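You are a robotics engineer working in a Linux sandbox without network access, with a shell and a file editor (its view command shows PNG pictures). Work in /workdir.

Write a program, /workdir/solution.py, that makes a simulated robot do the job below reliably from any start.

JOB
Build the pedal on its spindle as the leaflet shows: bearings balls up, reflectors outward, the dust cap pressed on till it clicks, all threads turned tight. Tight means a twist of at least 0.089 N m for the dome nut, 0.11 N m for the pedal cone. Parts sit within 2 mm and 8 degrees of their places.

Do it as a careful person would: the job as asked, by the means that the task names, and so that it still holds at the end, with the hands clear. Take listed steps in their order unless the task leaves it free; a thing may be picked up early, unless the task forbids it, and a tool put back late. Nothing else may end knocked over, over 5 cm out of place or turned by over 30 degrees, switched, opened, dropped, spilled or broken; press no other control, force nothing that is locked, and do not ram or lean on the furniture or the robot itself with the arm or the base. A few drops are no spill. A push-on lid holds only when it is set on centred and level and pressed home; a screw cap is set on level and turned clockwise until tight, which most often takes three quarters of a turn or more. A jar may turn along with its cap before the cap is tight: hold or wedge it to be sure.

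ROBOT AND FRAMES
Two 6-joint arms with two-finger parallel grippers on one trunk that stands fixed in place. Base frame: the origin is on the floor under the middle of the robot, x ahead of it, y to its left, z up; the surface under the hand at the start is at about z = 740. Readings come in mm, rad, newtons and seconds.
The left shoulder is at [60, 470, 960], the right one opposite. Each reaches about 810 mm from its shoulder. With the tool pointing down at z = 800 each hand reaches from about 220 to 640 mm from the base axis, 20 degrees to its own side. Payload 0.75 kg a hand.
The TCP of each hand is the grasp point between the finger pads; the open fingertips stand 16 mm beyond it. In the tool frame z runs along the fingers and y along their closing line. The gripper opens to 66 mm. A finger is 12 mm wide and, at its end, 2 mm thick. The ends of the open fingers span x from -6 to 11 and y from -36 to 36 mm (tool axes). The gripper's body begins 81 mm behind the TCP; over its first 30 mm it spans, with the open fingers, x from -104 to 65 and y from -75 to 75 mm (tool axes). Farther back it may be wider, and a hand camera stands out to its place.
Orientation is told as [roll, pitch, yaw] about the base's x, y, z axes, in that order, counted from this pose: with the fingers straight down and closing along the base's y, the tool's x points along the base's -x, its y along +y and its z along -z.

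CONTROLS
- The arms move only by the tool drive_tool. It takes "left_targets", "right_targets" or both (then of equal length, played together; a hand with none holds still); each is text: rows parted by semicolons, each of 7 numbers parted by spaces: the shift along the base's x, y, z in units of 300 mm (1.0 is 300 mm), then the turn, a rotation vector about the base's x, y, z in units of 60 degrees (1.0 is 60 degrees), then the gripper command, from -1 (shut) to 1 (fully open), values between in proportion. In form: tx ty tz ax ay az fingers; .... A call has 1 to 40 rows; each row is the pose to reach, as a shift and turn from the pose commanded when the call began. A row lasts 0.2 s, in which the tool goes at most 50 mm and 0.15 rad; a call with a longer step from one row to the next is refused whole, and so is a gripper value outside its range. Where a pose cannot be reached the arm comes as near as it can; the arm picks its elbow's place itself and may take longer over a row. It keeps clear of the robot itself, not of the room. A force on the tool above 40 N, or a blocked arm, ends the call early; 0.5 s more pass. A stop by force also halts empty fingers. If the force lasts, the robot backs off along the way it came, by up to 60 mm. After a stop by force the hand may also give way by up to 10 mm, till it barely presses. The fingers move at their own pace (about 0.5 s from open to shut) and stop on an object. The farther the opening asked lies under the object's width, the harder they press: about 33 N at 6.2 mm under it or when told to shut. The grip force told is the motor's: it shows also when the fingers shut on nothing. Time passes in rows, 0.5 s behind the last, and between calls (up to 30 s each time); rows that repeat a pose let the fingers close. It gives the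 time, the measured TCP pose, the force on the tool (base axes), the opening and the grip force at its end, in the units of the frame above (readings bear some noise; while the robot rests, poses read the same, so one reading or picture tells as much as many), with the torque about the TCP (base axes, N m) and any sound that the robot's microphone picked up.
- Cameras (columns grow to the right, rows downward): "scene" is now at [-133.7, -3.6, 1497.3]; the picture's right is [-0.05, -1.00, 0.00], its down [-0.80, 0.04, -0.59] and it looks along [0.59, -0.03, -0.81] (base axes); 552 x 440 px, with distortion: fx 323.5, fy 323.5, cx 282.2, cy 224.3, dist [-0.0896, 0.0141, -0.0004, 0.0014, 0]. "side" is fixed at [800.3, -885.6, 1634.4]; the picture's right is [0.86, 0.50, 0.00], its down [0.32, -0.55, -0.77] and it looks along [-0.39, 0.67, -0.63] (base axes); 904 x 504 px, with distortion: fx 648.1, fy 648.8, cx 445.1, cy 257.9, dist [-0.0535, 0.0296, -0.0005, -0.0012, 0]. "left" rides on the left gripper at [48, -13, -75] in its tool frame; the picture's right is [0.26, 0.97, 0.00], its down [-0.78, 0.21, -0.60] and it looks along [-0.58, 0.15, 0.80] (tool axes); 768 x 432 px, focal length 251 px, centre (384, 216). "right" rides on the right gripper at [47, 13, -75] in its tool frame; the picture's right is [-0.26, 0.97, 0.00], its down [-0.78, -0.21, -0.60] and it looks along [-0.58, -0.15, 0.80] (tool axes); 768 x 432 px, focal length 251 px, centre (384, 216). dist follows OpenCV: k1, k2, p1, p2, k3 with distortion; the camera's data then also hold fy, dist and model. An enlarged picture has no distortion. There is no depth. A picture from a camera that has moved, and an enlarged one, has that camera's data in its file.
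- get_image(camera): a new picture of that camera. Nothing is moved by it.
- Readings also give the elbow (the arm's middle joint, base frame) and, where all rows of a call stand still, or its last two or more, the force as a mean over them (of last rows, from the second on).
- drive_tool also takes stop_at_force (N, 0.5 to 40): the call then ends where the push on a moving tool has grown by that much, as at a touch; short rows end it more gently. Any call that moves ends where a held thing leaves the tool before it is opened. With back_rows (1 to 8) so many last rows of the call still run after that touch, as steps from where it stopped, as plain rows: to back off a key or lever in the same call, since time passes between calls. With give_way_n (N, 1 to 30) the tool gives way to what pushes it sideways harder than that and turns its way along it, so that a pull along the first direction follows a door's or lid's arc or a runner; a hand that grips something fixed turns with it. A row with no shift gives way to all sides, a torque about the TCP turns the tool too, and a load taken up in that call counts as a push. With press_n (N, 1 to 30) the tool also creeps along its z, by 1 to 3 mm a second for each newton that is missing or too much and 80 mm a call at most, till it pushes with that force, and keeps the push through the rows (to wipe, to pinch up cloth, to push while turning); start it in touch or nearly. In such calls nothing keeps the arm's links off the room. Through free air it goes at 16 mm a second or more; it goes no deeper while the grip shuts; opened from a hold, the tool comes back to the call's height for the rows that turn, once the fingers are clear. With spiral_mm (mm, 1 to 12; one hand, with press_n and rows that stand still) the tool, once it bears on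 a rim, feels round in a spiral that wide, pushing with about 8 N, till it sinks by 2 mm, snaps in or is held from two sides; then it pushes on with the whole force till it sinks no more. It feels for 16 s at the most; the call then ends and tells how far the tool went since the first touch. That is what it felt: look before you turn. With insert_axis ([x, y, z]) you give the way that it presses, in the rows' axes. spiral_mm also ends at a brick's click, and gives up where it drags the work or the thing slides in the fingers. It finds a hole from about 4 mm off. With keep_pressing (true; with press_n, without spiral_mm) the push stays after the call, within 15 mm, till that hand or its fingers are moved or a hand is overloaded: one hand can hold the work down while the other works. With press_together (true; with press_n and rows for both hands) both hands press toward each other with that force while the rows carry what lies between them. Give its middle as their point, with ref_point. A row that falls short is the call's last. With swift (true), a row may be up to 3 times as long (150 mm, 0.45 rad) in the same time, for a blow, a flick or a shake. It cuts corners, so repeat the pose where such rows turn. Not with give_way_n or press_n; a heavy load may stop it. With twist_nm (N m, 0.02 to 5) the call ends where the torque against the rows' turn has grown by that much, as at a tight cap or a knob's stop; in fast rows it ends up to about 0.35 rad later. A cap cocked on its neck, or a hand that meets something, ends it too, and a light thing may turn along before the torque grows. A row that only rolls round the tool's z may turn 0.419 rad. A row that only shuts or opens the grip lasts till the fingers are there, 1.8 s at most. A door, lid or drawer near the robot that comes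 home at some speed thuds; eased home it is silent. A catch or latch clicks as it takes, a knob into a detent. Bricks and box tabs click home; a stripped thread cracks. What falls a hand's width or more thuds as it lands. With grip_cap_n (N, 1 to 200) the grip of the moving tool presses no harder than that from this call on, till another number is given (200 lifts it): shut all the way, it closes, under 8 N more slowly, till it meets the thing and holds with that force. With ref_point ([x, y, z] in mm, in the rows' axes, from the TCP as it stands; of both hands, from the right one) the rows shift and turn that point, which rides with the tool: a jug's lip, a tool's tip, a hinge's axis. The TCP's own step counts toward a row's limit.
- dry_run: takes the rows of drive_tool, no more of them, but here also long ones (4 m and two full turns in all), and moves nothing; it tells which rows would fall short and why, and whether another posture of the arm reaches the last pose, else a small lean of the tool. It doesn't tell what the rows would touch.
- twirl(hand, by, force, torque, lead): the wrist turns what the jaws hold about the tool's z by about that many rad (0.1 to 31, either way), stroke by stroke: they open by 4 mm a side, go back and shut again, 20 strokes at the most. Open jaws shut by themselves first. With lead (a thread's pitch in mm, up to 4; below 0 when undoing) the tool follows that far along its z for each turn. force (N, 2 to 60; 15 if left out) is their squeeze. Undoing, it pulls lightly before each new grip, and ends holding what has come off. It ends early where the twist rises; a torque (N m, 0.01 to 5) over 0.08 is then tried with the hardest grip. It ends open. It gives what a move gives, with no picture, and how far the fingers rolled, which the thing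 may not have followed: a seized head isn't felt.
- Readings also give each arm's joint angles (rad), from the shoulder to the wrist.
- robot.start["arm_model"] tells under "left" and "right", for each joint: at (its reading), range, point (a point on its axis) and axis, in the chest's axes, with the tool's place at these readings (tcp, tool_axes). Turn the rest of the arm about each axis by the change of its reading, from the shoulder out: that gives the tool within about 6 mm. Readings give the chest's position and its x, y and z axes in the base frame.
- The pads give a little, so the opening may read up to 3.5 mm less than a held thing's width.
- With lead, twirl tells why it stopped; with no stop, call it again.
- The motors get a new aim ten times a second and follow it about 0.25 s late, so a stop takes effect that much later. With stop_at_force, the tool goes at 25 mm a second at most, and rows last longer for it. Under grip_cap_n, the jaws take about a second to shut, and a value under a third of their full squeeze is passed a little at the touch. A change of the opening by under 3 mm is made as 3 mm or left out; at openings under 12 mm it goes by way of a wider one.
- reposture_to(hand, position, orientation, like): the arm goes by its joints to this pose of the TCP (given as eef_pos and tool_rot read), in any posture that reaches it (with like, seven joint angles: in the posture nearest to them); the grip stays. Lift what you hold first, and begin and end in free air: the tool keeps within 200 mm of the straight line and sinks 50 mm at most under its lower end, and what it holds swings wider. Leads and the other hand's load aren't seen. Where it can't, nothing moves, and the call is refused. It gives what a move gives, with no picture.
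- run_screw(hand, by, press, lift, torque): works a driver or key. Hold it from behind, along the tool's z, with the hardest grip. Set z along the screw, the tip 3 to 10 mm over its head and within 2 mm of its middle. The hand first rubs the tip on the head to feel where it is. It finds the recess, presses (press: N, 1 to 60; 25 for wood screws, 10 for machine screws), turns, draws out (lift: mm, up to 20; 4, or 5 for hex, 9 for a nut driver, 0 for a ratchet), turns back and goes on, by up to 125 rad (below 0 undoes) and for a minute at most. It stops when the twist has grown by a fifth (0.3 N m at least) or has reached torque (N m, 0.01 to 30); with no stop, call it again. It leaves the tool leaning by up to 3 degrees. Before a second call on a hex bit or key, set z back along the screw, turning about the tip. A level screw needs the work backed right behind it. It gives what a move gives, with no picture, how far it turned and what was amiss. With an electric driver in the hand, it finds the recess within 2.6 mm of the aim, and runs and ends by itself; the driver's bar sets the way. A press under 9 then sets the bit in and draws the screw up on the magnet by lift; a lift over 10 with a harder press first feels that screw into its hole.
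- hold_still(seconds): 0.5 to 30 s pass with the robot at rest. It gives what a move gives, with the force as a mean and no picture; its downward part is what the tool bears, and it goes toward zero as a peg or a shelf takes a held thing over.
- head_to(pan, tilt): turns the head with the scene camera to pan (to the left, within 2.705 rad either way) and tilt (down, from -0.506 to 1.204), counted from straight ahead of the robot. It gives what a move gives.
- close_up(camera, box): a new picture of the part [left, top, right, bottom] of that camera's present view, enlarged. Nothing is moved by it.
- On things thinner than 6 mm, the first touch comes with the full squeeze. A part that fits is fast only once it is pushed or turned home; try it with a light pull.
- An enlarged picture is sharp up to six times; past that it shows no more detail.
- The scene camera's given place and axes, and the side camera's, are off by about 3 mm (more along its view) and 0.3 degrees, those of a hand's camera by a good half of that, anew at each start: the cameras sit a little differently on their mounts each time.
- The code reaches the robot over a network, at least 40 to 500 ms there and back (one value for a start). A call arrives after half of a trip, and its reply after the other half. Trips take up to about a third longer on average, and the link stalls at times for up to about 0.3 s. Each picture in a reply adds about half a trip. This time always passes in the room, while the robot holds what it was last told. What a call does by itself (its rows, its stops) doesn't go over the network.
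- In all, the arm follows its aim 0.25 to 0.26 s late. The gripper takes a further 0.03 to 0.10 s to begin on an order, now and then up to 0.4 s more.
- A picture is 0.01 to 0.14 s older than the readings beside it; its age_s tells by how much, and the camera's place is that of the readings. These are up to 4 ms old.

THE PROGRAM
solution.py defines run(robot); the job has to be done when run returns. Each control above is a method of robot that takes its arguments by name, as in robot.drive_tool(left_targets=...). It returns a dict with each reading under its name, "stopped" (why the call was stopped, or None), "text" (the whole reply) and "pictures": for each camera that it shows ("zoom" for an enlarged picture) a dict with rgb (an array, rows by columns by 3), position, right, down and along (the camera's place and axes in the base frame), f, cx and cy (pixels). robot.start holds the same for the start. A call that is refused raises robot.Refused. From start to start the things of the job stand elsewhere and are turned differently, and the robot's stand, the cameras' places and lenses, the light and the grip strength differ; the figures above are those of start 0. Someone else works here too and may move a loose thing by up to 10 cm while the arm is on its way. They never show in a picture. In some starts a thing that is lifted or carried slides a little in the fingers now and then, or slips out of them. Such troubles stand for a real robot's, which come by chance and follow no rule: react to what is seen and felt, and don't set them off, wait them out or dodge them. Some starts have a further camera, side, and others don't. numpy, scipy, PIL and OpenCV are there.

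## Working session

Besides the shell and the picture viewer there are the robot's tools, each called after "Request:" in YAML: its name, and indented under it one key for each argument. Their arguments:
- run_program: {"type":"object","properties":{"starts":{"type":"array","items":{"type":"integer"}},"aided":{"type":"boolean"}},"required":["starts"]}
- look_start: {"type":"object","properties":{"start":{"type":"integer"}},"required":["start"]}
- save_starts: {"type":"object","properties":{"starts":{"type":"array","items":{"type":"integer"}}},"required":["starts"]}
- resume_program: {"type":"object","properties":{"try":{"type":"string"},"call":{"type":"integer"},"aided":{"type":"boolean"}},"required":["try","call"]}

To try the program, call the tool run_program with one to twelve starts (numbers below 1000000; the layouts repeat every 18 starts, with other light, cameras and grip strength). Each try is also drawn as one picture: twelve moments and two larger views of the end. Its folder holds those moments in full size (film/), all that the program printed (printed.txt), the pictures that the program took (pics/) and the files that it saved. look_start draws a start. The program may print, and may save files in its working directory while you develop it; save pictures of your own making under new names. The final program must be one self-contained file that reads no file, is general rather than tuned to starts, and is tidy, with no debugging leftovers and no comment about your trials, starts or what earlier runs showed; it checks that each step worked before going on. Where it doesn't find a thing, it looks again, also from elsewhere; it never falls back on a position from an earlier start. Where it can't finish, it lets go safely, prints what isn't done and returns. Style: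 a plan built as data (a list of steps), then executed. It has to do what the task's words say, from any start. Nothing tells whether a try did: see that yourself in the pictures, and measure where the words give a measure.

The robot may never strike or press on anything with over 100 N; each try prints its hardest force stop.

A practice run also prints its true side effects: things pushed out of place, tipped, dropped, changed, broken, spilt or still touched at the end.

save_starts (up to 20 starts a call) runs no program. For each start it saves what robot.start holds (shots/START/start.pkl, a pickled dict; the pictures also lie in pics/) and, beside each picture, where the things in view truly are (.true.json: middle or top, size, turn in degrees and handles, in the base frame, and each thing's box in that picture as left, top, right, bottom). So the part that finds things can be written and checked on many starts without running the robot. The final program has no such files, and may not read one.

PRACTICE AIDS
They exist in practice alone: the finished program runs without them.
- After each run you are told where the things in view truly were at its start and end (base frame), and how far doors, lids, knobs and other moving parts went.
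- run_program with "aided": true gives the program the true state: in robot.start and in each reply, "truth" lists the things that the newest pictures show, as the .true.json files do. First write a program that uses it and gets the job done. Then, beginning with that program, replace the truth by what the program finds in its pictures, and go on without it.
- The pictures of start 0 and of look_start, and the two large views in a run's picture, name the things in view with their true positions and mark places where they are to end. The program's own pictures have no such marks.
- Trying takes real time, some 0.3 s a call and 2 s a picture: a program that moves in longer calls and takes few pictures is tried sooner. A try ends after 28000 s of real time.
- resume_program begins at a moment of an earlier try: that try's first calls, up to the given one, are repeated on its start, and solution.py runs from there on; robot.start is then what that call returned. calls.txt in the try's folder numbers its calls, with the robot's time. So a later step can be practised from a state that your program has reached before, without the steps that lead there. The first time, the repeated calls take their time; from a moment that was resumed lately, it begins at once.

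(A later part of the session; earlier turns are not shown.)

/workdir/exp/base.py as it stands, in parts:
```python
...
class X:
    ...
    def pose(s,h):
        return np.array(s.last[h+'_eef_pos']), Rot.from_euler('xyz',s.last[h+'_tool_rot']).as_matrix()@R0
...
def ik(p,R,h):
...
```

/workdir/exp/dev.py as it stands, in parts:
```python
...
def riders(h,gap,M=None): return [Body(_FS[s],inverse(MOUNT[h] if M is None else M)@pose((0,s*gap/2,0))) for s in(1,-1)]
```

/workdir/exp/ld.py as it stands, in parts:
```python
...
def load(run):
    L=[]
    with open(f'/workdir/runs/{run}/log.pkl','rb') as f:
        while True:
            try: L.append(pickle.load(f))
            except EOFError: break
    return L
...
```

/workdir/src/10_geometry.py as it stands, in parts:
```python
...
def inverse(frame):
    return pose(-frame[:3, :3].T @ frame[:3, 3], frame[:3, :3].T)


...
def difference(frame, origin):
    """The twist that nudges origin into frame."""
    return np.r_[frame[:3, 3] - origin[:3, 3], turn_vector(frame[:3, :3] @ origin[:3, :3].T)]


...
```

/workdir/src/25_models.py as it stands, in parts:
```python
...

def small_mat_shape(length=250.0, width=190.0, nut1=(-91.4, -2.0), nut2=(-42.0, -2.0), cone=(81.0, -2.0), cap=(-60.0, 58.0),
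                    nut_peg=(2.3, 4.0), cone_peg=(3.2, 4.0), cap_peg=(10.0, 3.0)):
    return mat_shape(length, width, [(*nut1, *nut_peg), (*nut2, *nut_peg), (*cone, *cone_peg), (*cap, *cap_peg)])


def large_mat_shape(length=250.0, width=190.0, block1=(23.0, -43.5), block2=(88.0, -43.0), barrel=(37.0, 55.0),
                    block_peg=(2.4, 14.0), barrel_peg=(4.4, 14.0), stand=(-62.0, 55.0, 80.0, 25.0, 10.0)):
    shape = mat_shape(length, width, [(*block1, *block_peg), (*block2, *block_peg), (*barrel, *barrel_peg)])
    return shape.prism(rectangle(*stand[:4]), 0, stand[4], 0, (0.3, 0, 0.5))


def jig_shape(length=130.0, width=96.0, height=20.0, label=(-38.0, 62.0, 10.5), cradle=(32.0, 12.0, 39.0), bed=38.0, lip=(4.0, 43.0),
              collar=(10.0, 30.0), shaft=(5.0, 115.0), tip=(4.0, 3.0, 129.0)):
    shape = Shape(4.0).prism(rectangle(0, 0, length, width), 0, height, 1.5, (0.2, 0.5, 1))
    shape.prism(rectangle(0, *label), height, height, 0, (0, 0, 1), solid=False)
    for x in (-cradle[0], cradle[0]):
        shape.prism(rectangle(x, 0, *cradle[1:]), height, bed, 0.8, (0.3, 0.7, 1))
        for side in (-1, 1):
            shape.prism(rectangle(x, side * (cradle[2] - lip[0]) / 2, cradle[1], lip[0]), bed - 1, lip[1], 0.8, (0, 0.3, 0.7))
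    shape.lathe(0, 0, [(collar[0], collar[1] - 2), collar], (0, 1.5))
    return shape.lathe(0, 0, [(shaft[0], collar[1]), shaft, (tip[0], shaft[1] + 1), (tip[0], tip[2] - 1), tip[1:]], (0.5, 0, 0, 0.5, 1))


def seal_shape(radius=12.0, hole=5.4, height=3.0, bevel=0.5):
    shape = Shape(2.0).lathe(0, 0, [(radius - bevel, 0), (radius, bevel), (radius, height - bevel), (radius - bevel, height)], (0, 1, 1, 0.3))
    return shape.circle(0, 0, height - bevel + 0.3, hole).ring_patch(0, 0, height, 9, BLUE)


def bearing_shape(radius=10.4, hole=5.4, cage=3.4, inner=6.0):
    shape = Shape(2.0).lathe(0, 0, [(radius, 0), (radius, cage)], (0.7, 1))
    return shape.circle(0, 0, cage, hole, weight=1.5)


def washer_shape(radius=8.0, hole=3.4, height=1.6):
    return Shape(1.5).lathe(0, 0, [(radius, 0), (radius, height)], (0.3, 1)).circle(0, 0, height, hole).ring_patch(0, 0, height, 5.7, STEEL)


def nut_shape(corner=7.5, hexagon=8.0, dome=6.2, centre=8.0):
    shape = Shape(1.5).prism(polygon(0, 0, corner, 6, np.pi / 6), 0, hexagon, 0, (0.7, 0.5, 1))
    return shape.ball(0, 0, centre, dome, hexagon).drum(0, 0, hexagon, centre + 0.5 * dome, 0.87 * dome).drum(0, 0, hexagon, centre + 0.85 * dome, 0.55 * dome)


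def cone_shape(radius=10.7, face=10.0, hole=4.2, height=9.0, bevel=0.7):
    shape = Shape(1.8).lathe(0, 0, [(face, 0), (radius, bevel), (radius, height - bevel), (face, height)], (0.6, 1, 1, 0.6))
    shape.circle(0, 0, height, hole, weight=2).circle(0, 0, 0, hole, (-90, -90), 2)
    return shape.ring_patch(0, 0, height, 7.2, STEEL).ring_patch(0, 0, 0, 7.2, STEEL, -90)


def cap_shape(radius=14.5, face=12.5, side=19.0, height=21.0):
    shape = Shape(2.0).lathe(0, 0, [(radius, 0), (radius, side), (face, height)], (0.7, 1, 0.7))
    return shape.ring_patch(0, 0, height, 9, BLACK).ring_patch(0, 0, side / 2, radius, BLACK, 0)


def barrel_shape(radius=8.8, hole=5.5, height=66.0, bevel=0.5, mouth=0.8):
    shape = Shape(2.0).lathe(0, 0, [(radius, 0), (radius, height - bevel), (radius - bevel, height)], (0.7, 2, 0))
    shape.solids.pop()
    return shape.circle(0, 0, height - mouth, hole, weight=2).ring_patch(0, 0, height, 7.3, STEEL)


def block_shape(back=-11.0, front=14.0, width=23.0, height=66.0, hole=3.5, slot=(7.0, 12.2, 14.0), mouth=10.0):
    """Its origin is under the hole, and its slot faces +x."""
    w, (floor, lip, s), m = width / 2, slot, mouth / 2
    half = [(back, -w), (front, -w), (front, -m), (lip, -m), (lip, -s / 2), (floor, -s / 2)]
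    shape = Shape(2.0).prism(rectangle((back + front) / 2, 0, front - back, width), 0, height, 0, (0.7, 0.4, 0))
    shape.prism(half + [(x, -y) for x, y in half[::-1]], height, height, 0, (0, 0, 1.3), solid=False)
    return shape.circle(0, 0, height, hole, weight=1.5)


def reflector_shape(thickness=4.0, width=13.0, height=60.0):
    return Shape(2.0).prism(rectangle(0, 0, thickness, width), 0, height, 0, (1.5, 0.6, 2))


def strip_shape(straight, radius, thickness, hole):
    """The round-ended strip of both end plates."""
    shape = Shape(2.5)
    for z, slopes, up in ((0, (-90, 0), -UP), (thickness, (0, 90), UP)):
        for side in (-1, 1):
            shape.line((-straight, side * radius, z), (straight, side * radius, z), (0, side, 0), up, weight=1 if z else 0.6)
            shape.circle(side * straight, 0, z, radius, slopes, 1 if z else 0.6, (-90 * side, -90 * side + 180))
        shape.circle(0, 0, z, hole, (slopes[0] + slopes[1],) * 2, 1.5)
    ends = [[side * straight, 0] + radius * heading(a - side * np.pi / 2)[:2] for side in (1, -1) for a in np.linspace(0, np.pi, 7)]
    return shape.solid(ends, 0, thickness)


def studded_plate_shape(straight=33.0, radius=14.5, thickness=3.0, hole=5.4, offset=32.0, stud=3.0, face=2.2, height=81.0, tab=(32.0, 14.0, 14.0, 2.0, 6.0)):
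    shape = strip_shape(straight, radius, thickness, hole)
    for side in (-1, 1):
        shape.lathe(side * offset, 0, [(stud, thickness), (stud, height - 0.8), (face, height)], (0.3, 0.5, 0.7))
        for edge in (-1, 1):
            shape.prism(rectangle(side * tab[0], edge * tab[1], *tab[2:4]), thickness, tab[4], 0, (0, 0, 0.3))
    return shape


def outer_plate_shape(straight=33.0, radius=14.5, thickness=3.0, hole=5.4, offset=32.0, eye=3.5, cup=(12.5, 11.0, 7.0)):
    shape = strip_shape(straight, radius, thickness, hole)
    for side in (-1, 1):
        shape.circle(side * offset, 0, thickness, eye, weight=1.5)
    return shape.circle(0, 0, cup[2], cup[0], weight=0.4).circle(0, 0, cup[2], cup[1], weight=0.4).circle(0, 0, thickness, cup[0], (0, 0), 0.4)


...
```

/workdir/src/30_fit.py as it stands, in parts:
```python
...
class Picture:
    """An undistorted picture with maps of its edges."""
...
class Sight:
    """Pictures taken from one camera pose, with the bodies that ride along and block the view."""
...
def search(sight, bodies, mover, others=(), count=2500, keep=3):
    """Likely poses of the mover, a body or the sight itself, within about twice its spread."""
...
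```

View /workdir/v/a.png

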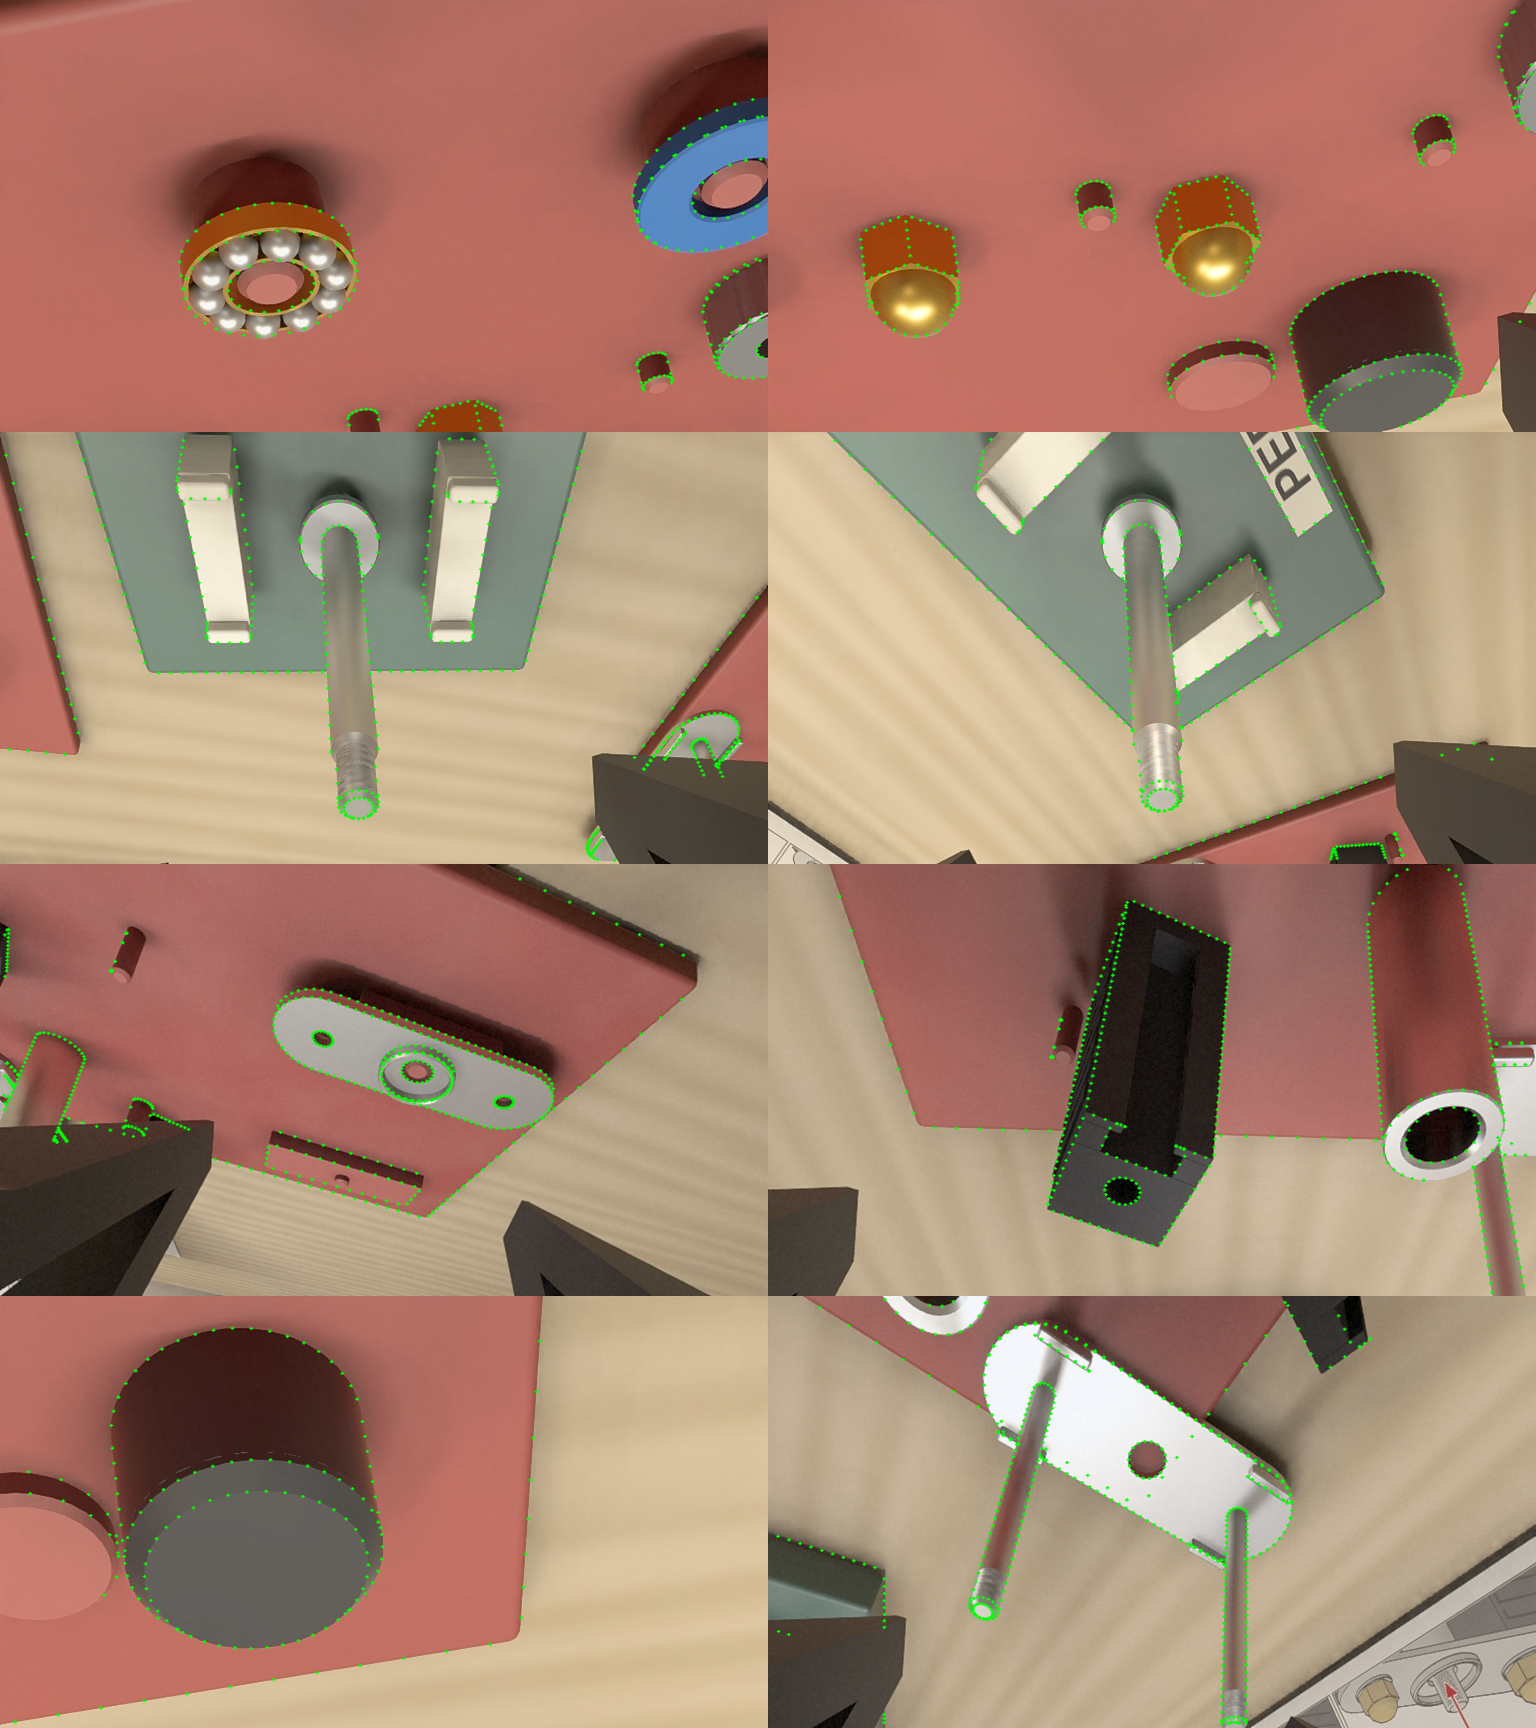

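```bash
cd /workdir; python3 - <<'E'
import re
s=open('src/25_models.py').read()
def sig(name,new):
    global s
    s,n=re.subn(r'def '+name+r'\(.*?\):\n',f'def {name}({new}):\n',s,count=1,flags=re.S); assert n==1
sig('small_mat_shape','length=249.6, width=189.6, nut1=(-92.0, -3.0), nut2=(-42.0, -3.0), cone=(80.0, -3.0), cap=(-60.0, 57.0),\n                    nut_peg=(2.5, 5.0), cone_peg=(3.6, 5.5), cap_peg=(11.0, 3.7)')
sig('large_mat_shape','length=249.6, width=189.6, block1=(28.0, -45.0), block2=(92.0, -45.0), barrel=(40.0, 55.0),\n                    block_peg=(2.6, 15.5), barrel_peg=(4.5, 15.5), stand=(-62.0, 55.0, 80.0, 25.5, 10.0)')
sig('jig_shape','length=130.0, width=96.0, height=21.8, label=(-39.0, 62.5, 11.3), cradle=(32.0, 12.0, 40.2), bed=42.0, lip=(3.6, 46.7),\n              collar=(10.6, 33.7), shaft=(4.95, 115.0), tip=(4.0, 2.95, 129.0)')
sig('seal_shape','radius=12.0, hole=5.3, height=3.0, bevel=0.4')
sig('bearing_shape','radius=10.43, hole=5.2, cage=3.65')
sig('washer_shape','radius=7.96, hole=3.39, height=1.6')
sig('nut_shape','corner=7.55, hexagon=7.95, dome=6.22, centre=7.7')
sig('cone_shape','radius=10.7, face=10.25, hole=4.28, height=9.2, bevel=0.67')
sig('cap_shape','radius=14.74, face=12.76, side=17.0, height=19.0')
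sig('barrel_shape','radius=8.94, hole=5.4, height=66.0, bevel=0.45, mouth=0.8')
sig('block_shape','back=-11.0, front=13.9, width=24.0, height=66.0, hole=3.34, slot=(7.07, 12.0, 14.1), mouth=9.6')
sig('reflector_shape','thickness=3.85, width=12.7, height=60.0')
sig('studded_plate_shape','straight=31.9, radius=15.7, thickness=3.0, hole=5.26, offset=32.0, stud=2.95, face=2.0, height=80.6, tab=(32.0, 13.7, 14.0, 2.0, 6.5)')
sig('outer_plate_shape','straight=31.9, radius=15.7, thickness=3.0, hole=5.26, offset=32.0, eye=3.25, cup=(12.6, 11.0, 6.7)')
s=s.replace('[(radius, 0), (radius, height)], (0.3, 1))','[(radius, 0), (radius, height)], (0.1, 1))').replace('weight=1 if z else 0.6','weight=1 if z else 0.3').replace('1 if z else 0.6','1 if z else 0.3')
open('src/25_models.py','w').write(s)
E
cd exp; cat > m6.py <<'E'
exec(open('m2.py').read().split('S=[];ims')[0])
import base
poses,bp=pickle.load(open('m5.pkl','rb'))
for b,p in zip(bodies,bp): b.pose=p
bodies=[b for b in bodies if 'washer' not in b.name and 'studded' not in b.name]
k=0; out=[]
for e in L:
    if e['call']=='get_image':
        h=e['kw']['camera']; told=Picture(pic(e)).told@inverse(MOUNT[h]); true=poses[k]@inverse(MOUNT[h]); k+=1
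        q=base.ik(told[:3,3],told[:3,:3],h); qt=base.ik(true[:3,3],true[:3,:3],h)
        print(e['n'],h,q,(qt-q)*1000//1,difference(true,told)*[1,1,1,57.3,57.3,57.3])
L=load('005_start0'); h='right'; off=None
for e in L:
    if e['call']=='get_image' and e['n']<199:
        p=Picture(pic(e)); s=Sight([p],p.told if off is None else p.told@off,(5,5,5,3,3),riders(h,65))
        if off is None: s.pose=search(s,bodies,s)[0]
        fit([s],bodies,reaches=(8,4,3,3)); off=inverse(p.told)@s.pose
        told=p.told@inverse(MOUNT[h]); true=s.pose@inverse(MOUNT[h])
        q=base.ik(told[:3,3],told[:3,:3],h); qt=base.ik(true[:3,3],true[:3,:3],h); qc=base.ik(*e['cmd'][h],h)
        if e['n']<5: q0=qc
        print(e['n'],((qc-q0)*1000).round().astype(int),((q-q0)*1000).round().astype(int),((qt-q)*1000).round(1),(difference(true,told)*[1,1,1,57.3,57.3,57.3]).round(1))
E
python3 m6.py | sed 's/  */ /g'
```

```text
4 right [ 0.84 0.33 2. -0.01 0.82 0.85] [ 23. 0. -2. -41. -20. 5.] [ 0.73 5.55 0.37 -0.17 -2.03 2.61]
7 right [ 1.26 0.29 2.32 -1.25 0.71 2.33] [ 27. 0. -9. -25. -14. -6.] [-6.78 13.6 1.99 0.47 -0.29 3.44]
10 right [ 0.74 0.23 2.17 -0.01 0.73 0.75] [ 25. -3. 2. -43. -23. 8.] [ 0.78 4.94 0.42 -0.29 -2.04 2.78]
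13 right [ 1.22 0.18 2.53 -1.4 0.67 2.47] [ 30. 0. -8. -25. -16. -2.] [-6.54 13.31 0.83 0.47 -0. 3.45]
16 right [ 0.6 0.13 2.32 -0.01 0.68 0.6 ] [ 23. -3. 5. -40. -28. 5.] [ 1.52 3.8 -0.15 -0.36 -1.93 2.85]
19 right [ 1.13 0.07 2.73 -1.6 0.63 2.62] [ 33. 0. -6. -21. -18. -2.] [-6.35 12.8 -0.27 0.4 0.37 3.44]
22 right [ 0.62 0.34 1.98 -0.01 0.81 0.62] [ 22. -3. 3. -41. -23. 6.] [ 1.34 4.29 0.23 -0.63 -1.97 2.49]
25 right [ 0.97 0.24 2.44 -1.55 0.56 2.39] [ 28. -2. -4. -25. -16. -3.] [-6.02 13.35 0.91 0.25 -0.03 3.4 ]
28 right [ 0.79 0.44 1.82 -0.01 0.88 0.79] [ 22. -1. 0. -43. -22. 7.] [ 0.92 5.24 0.28 -0.42 -2.19 2.43]
31 right [ 1.15 0.36 2.22 -1.27 0.67 2.23] [ 26. -1. -8. -24. -14. -8.] [-6.4 13.81 2.19 0.31 -0.38 3.38]
35 right [ 0.64 0.49 1.61 -0.01 1.04 0.64] [ 20. 2. -4. -42. -16. 5.] [ 2.05 4.28 0.1 -1.03 -1.98 2.06]
38 right [ 0.92 0.33 2.14 -1.22 0.57 1.94] [ 24. -1. -4. -31. -14. -1.] [-4.27 13.13 2.68 0.07 -0.75 3.25]
41 right [0.3 0.22 1.97 0. 0.94 0.3 ] [ 23. -4. 6. -47. -22. 13.] [ 1.87 1.95 -0.07 -1.68 -1.67 2.15]
44 right [ 0.51 -0.01 2.57 -1.68 0.32 2.1 ] [ 31. -5. -1. -6. -9. -20.] [-3.55 11.97 1.22 -0.41 -0.1 3.22]
47 right [ 0.31 0.23 1.98 -0.01 0.93 1.11] [ 19. -5. 8. -44. -23. 6.] [ 1.69 0.96 -0.28 -1.56 -1.63 2.3 ]
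50 right [ 0.76 0.23 2.17 -0.92 0.96 2.19] [ 23. -4. 2. -36. -17. 3.] [ 2.06 10.22 2.61 -0.04 -1.09 3.19]
53 right [ 0.3 0.23 1.97 0.02 0.94 -0.51] [ 24. -4. 7. -45. -26. 10.] [ 2.04 2.53 -0.35 -1.58 -1.81 2.3 ]
56 right [-0.04 0.05 2.5 1.39 0.52 -2.06] [ 28. -11. 12. -27. -33. -7.] [-5.77 3.12 -2.98 -2.56 -0.41 2.13]
60 right [ 0.91 0.56 1.22 -0. 1.36 0.61] [ 20. -1. -3. -42. -19. 6.] [ 0.83 5.06 1.12 -0.4 -2.58 1.31]
63 right [ 1.04 0.37 1.65 -0.35 0.89 0.92] [ 21. -1. -5. -42. -16. 6.] [-1.31 8.29 4.36 0.09 -2.27 2.2 ]
66 right [ 0.91 0.57 1.2 0.01 1.37 -0.29] [ 22. -2. -1. -43. -23. 6.] [ 0.47 5.64 0.97 -0.34 -2.74 1.39]
69 right [ 0.84 0.32 1.71 0.22 0.78 -0.49] [ 24. -2. -1. -47. -24. 11.] [-1.64 6.04 1.25 -0.49 -2.59 1.79]
74 left [0.53 0.25 2. 0.02 0.88 0.52] [ 18. -22. 25. -35. -44. -2.] [ 0.1 -1.85 2.12 0.17 -2.73 -2.37]
77 left [ 0.88 0.1 2.51 -1.53 0.51 2.26] [ 37. -21. 20. -16. -24. -6.] [-12.62 -10.17 0.59 -0.25 0.52 -3.86]
81 left [0.81 0.45 1.53 0.02 1.16 0.3 ] [ 21. -15. 16. -40. -37. 3.] [-0.01 -4.24 2.07 -0.04 -2.83 -1.91]
84 left [ 0.91 0.2 2.05 -0.39 0.48 0.71] [ 27. -16. 14. -46. -28. 13.] [-6.41 -8.39 5.62 -0.53 -2.05 -3.03]
87 left [ 0.81 0.46 1.5 0.03 1.2 -1.2 ] [ 24. -13. 13. -41. -38. 8.] [-0.14 -5.69 1.75 -0.04 -2.97 -1.82]
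90 left [ 0.55 0.45 1.66 0.58 1.1 -1.74] [ 20. -18. 21. -39. -45. 1.] [-1.23 -0.5 -1.79 1.19 -3.02 -1.08]
93 left [0.72 0.56 1.34 0.02 1.24 0.22] [ 20. -16. 20. -39. -40. 3.] [ 0.06 -4.08 2.01 0.24 -2.84 -1.7 ]
96 left [ 0.75 0.65 1.18 -0.03 1.13 0.26] [ 20. -20. 27. -42. -43. 5.] [-1.36 -4.91 3.7 0.23 -2.93 -1.63]
99 left [ 0.79 0.49 1.58 -0.2 0.62 0.41] [ 23. -20. 24. -50. -38. 13.] [-4.94 -7.05 6.05 -0.03 -2.69 -2.45]
102 left [ 0.67 0.71 1.08 0.17 1.23 -0.78] [ 20. -18. 25. -42. -44. 2.] [-0.22 -4.18 1.73 0.58 -3.03 -1.17]
105 left [ 0.57 0.59 1.42 0.5 0.9 -1.1 ] [ 18. -19. 24. -42. -45. 1.] [-1.24 -1.55 0.78 1.17 -2.99 -0.96]
4 [0 0 0 0 0 0] [ -4 -20 34 6 -16 4] [ 23.3 -1.9 1.6 -44.2 -24.7 9.6] [ 0.4 5.6 0.7 -0.4 -2.9 1.2]
7 [20 0 0 0 0 0] [ 17 -14 23 6 -10 2] [ 24.5 -1.6 1. -45.6 -24.4 11.5] [ 0. 5.9 0.7 -0.3 -2.9 1.2]
12 [10 0 0 0 0 0] [ 9 -11 17 6 -10 -3] [ 23.2 -1.7 0.4 -43.7 -23.3 9.3] [ 0.2 5.6 0.9 -0.3 -2.8 1.2]
21 [-10 0 0 0 0 0] [-9 -7 14 6 -8 -4] [ 24.3 -2.7 3.6 -45.4 -26. 11.3] [ 0. 5.6 0.5 -0.4 -2.9 1.2]
26 [-20 0 0 0 0 0] [-19 -7 15 6 -11 -3] [ 23.2 -2.3 2.7 -44.7 -25.2 10. ] [ 0.4 5.4 0.6 -0.4 -2.9 1.2]
29 [-10 0 0 0 0 0] [-15 -8 16 6 -12 -1] [ 23.9 -1.1 1. -44.7 -24.2 10.5] [ 0.3 5.8 0.5 -0.4 -2.9 1.2]
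34 [10 0 0 0 0 0] [ 4 -8 15 6 -12 0] [ 22.6 -1.5 0.2 -44. -23.6 8.5] [ 0.6 5.6 0.9 -0.3 -2.8 1.2]
39 [ 0 30 0 0 0 0] [-1 14 14 5 -9 -2] [ 22.5 -1. 0.8 -43.8 -24.3 9. ] [ 0.7 5.5 0.4 -0.4 -2.8 1.2]
44 [ 0 15 0 0 0 0] [-2 16 13 5 -6 -3] [ 23.9 -2. 3. -45.3 -25.8 10.8] [ 0.2 5.6 0.2 -0.4 -2.9 1.2]
53 [ 0 -15 0 0 0 0] [-4 16 14 9 -8 -4] [ 24.6 -2.3 2.5 -46. -25.4 12.1] [ 0.1 5.7 0.5 -0.4 -2.9 1.2]
58 [ 0 -30 0 0 0 0] [-4 5 13 9 -7 -4] [ 24.4 -3.1 3.9 -46.3 -26.2 11.6] [ 0.1 5.5 0.6 -0.4 -3. 1.2]
61 [ 0 -15 0 0 0 0] [-4 5 13 8 -7 -4] [ 24. -3.2 3.8 -45.7 -26. 10.9] [ 0.1 5.5 0.6 -0.4 -2.9 1.2]
66 [ 0 15 0 0 0 0] [-4 4 13 8 -8 -4] [ 23.7 -2.4 2.5 -44.8 -25. 10.4] [ 0.2 5.6 0.6 -0.4 -2.9 1.2]
71 [ 0 0 50 0 0 0] [-6 4 54 8 -8 -4] [ 23.4 -1.5 1.2 -43.2 -23.9 9.1] [ 0.3 5.6 0.3 -0.4 -2.8 1.3]
76 [ 0 0 25 0 0 0] [-5 4 45 8 -9 -4] [ 24.4 -2.1 2. -45.7 -25. 10.7] [ 0.3 5.6 0.5 -0.4 -2.9 1.3]
85 [ 0 0 -25 0 0 0] [ -5 4 -16 8 -3 -4] [ 22.5 -1.9 1.4 -43.8 -24.2 8.9] [ 0.4 5.5 0.8 -0.4 -2.8 1.1]
90 [ 0 0 -50 0 0 0] [ -5 5 -44 10 -4 -4] [ 22.6 -3. 3.8 -44.3 -25.8 9.3] [ 0.2 5.3 0.8 -0.4 -2.9 1. ]
93 [ 0 0 -25 0 0 0] [ -5 5 -27 9 -4 -3] [ 22.6 -2.1 1.3 -44.1 -23.6 9.5] [ 0.3 5.4 1. -0.4 -2.8 1.1]
98 [ 0 0 25 0 0 0] [-5 4 22 8 -6 -4] [ 22.9 -0.7 -0.2 -43.9 -23.1 9.3] [ 0.6 5.6 0.5 -0.4 -2.8 1.2]
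103 [ 0 0 0 50 0 0] [ -6 3 14 57 -10 -4] [ 22.9 -1.2 0.7 -43.3 -24.5 8.7] [ 0.3 5.5 0.1 -0.4 -2.8 1.2]
108 [ 0 0 0 25 0 0] [-5 4 13 39 -7 -4] [ 23.6 -2.4 2.6 -45.1 -25.5 9.9] [ 0.2 5.4 0.3 -0.4 -2.9 1.2]
117 [ 0 0 0 -25 0 0] [ -5 4 14 -11 -9 -4] [ 22.8 -2.1 2. -44.4 -24.7 9.3] [ 0.6 5.5 0.8 -0.4 -2.9 1.2]
122 [ 0 0 0 -50 0 0] [ -5 4 14 -35 -9 -4] [ 23.3 -1.6 1.5 -44.8 -24.1 10. ] [ 0.5 5.7 0.9 -0.4 -2.9 1.2]
125 [ 0 0 0 -25 0 0] [ -5 4 13 -16 -8 -4] [ 23.2 -1.3 0.5 -44.4 -23.2 10. ] [ 0.5 5.7 0.9 -0.4 -2.8 1.2]
130 [ 0 0 0 25 0 0] [-5 4 6 33 -4 -5] [ 24. -1.8 1.8 -45. -25.4 10.4] [ 0.1 5.7 0.3 -0.4 -2.9 1.1]
135 [ 0 0 0 0 50 0] [-5 5 6 10 41 -6] [ 24.5 -4.4 6. -45.2 -27.7 11. ] [-0. 5.4 0.4 -0.4 -3. 1.2]
140 [ 0 0 0 0 25 0] [-5 4 7 10 29 -5] [ 24.4 -3.2 4.5 -46.5 -27. 11.7] [ 0.3 5.4 0.2 -0.4 -3. 1.2]
149 [ 0 0 0 0 -25 0] [ -5 4 11 10 -28 -5] [ 23.9 -2.3 2.6 -45.5 -25.3 10.7] [ 0.1 5.7 0.6 -0.4 -2.9 1.2]
154 [ 0 0 0 0 -50 0] [ -5 4 12 10 -46 -6] [ 23.4 -1. -0.2 -44.3 -23.4 10.2] [ 0.2 5.9 0.9 -0.4 -2.8 1.2]
157 [ 0 0 0 0 -25 0] [ -5 4 11 10 -37 -5] [ 23.6 -1.4 -0.2 -45. -22.5 10.3] [ 0.2 5.7 1. -0.4 -2.8 1.2]
162 [ 0 0 0 0 25 0] [-5 4 10 10 15 -6] [ 24.4 -2.9 4.3 -45.6 -26.8 11.3] [ 0.1 5.5 0.2 -0.4 -2.9 1.2]
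167 [ 0 0 0 0 0 50] [-5 3 11 9 -8 44] [ 22.7 -0.8 1. -43.7 -24.4 9. ] [ 0.5 5.5 0.2 -0.4 -2.8 1.2]
172 [ 0 0 0 0 0 25] [ -5 5 10 8 -10 26] [ 22.2 -1.9 0.9 -43.2 -23.2 8.7] [ 0.5 5.3 0.8 -0.4 -2.8 1.2]
181 [ 0 0 0 0 0 -25] [ -5 5 10 8 -6 -27] [ 23.8 -2.3 2.1 -44.8 -24.7 10.1] [ 0.2 5.6 0.7 -0.4 -2.9 1.2]
186 [ 0 0 0 0 0 -50] [ -5 3 10 8 -5 -48] [ 24.2 -1.7 2.8 -45.6 -26.3 10.6] [ 0.2 5.8 0.2 -0.4 -2.9 1.2]
189 [ 0 0 0 0 0 -25] [ -5 3 10 11 -5 -35] [ 22.7 -0.9 0.1 -43.8 -24.1 9.3] [ 0.6 5.6 0.5 -0.4 -2.8 1.2]
194 [ 0 0 0 0 0 25] [-5 4 9 6 -4 16] [ 23. -1. 0.5 -44.4 -23.7 9.7] [ 0.5 5.6 0.5 -0.4 -2.8 1.2]
198 [ 0 96 160 0 -256 0] [ -6 79 176 13 -264 -4] [ 22.4 0.8 -4.2 -42.2 -19.8 7.1] [ 0.2 6.4 0.9 -0.3 -2.6 1.8]
```

```bash
cd /workdir && ls -la . src exp runs && wc -l src/*.py
```

```text
.:
total 56
drwxr-xr-x  9 agent agent 4096 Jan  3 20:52 .
drwxr-xr-x 22 root  root  4096 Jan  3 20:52 ..
drwxr-xr-x  2 agent agent 4096 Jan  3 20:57 exp
drwxr-xr-x  2 agent agent 4096 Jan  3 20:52 pics
drwxr-xr-x  6 agent agent 4096 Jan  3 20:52 runs
drwxr-xr-x 20 agent agent 4096 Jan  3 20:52 shots
-rw-r--r--  1 agent agent 5057 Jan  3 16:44 solution.py
drwxr-xr-x  2 agent agent 4096 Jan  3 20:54 src
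drwxr-xr-x  3 agent agent 4096 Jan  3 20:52 start0
-rw-r--r--  1 agent agent  684 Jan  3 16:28 tools_mont.py
-rw-r--r--  1 agent agent  224 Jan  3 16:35 up.py
drwxr-xr-x  2 agent agent 4096 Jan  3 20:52 v

exp:
total 80
drwxr-xr-x 2 agent agent 4096 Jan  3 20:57 .
drwxr-xr-x 9 agent agent 4096 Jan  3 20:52 ..
-rw-r--r-- 1 agent agent 3557 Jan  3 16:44 base.py
-rw-r--r-- 1 agent agent 3319 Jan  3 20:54 calib.py
-rw-r--r-- 1 agent agent 2086 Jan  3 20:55 dev.py
-rw-r--r-- 1 agent agent 1427 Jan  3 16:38 e1.py
-rw-r--r-- 1 agent agent 1500 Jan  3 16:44 e2.py
-rw-r--r-- 1 agent agent 1287 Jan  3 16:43 fk1.py
-rw-r--r-- 1 agent agent  350 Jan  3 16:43 ld.py
-rw-r--r-- 1 agent agent 1169 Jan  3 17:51 m1.py
-rw-r--r-- 1 agent agent 5402 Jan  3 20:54 m2.pkl
-rw-r--r-- 1 agent agent 1654 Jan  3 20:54 m2.py
-rw-r--r-- 1 agent agent 1079 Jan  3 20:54 m3.py
-rw-r--r-- 1 agent agent 1088 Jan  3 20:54 m4.py
-rw-r--r-- 1 agent agent 8448 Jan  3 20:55 m5.pkl
-rw-r--r-- 1 agent agent 2134 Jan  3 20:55 m5.py
-rw-r--r-- 1 agent agent 1256 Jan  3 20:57 m6.py

runs:
total 24
drwxr-xr-x 6 agent agent 4096 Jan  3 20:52 .
drwxr-xr-x 9 agent agent 4096 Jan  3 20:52 ..
drwxr-xr-x 2 agent agent 4096 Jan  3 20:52 002_start0
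drwxr-xr-x 3 agent agent 4096 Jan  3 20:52 003_start15
drwxr-xr-x 2 agent agent 4096 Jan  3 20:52 004_start0
drwxr-xr-x 2 agent agent 4096 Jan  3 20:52 005_start0

src:
total 44
drwxr-xr-x 2 agent agent  4096 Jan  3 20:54 .
drwxr-xr-x 9 agent agent  4096 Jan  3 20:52 ..
-rw-r--r-- 1 agent agent  2710 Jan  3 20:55 10_geometry.py
-rw-r--r-- 1 agent agent  9754 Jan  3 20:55 20_shape.py
-rw-r--r-- 1 agent agent  7433 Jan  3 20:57 25_models.py
-rw-r--r-- 1 agent agent 11346 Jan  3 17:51 30_fit.py
  109 src/10_geometry.py
  192 src/20_shape.py
  130 src/25_models.py
  212 src/30_fit.py
  643 total
```

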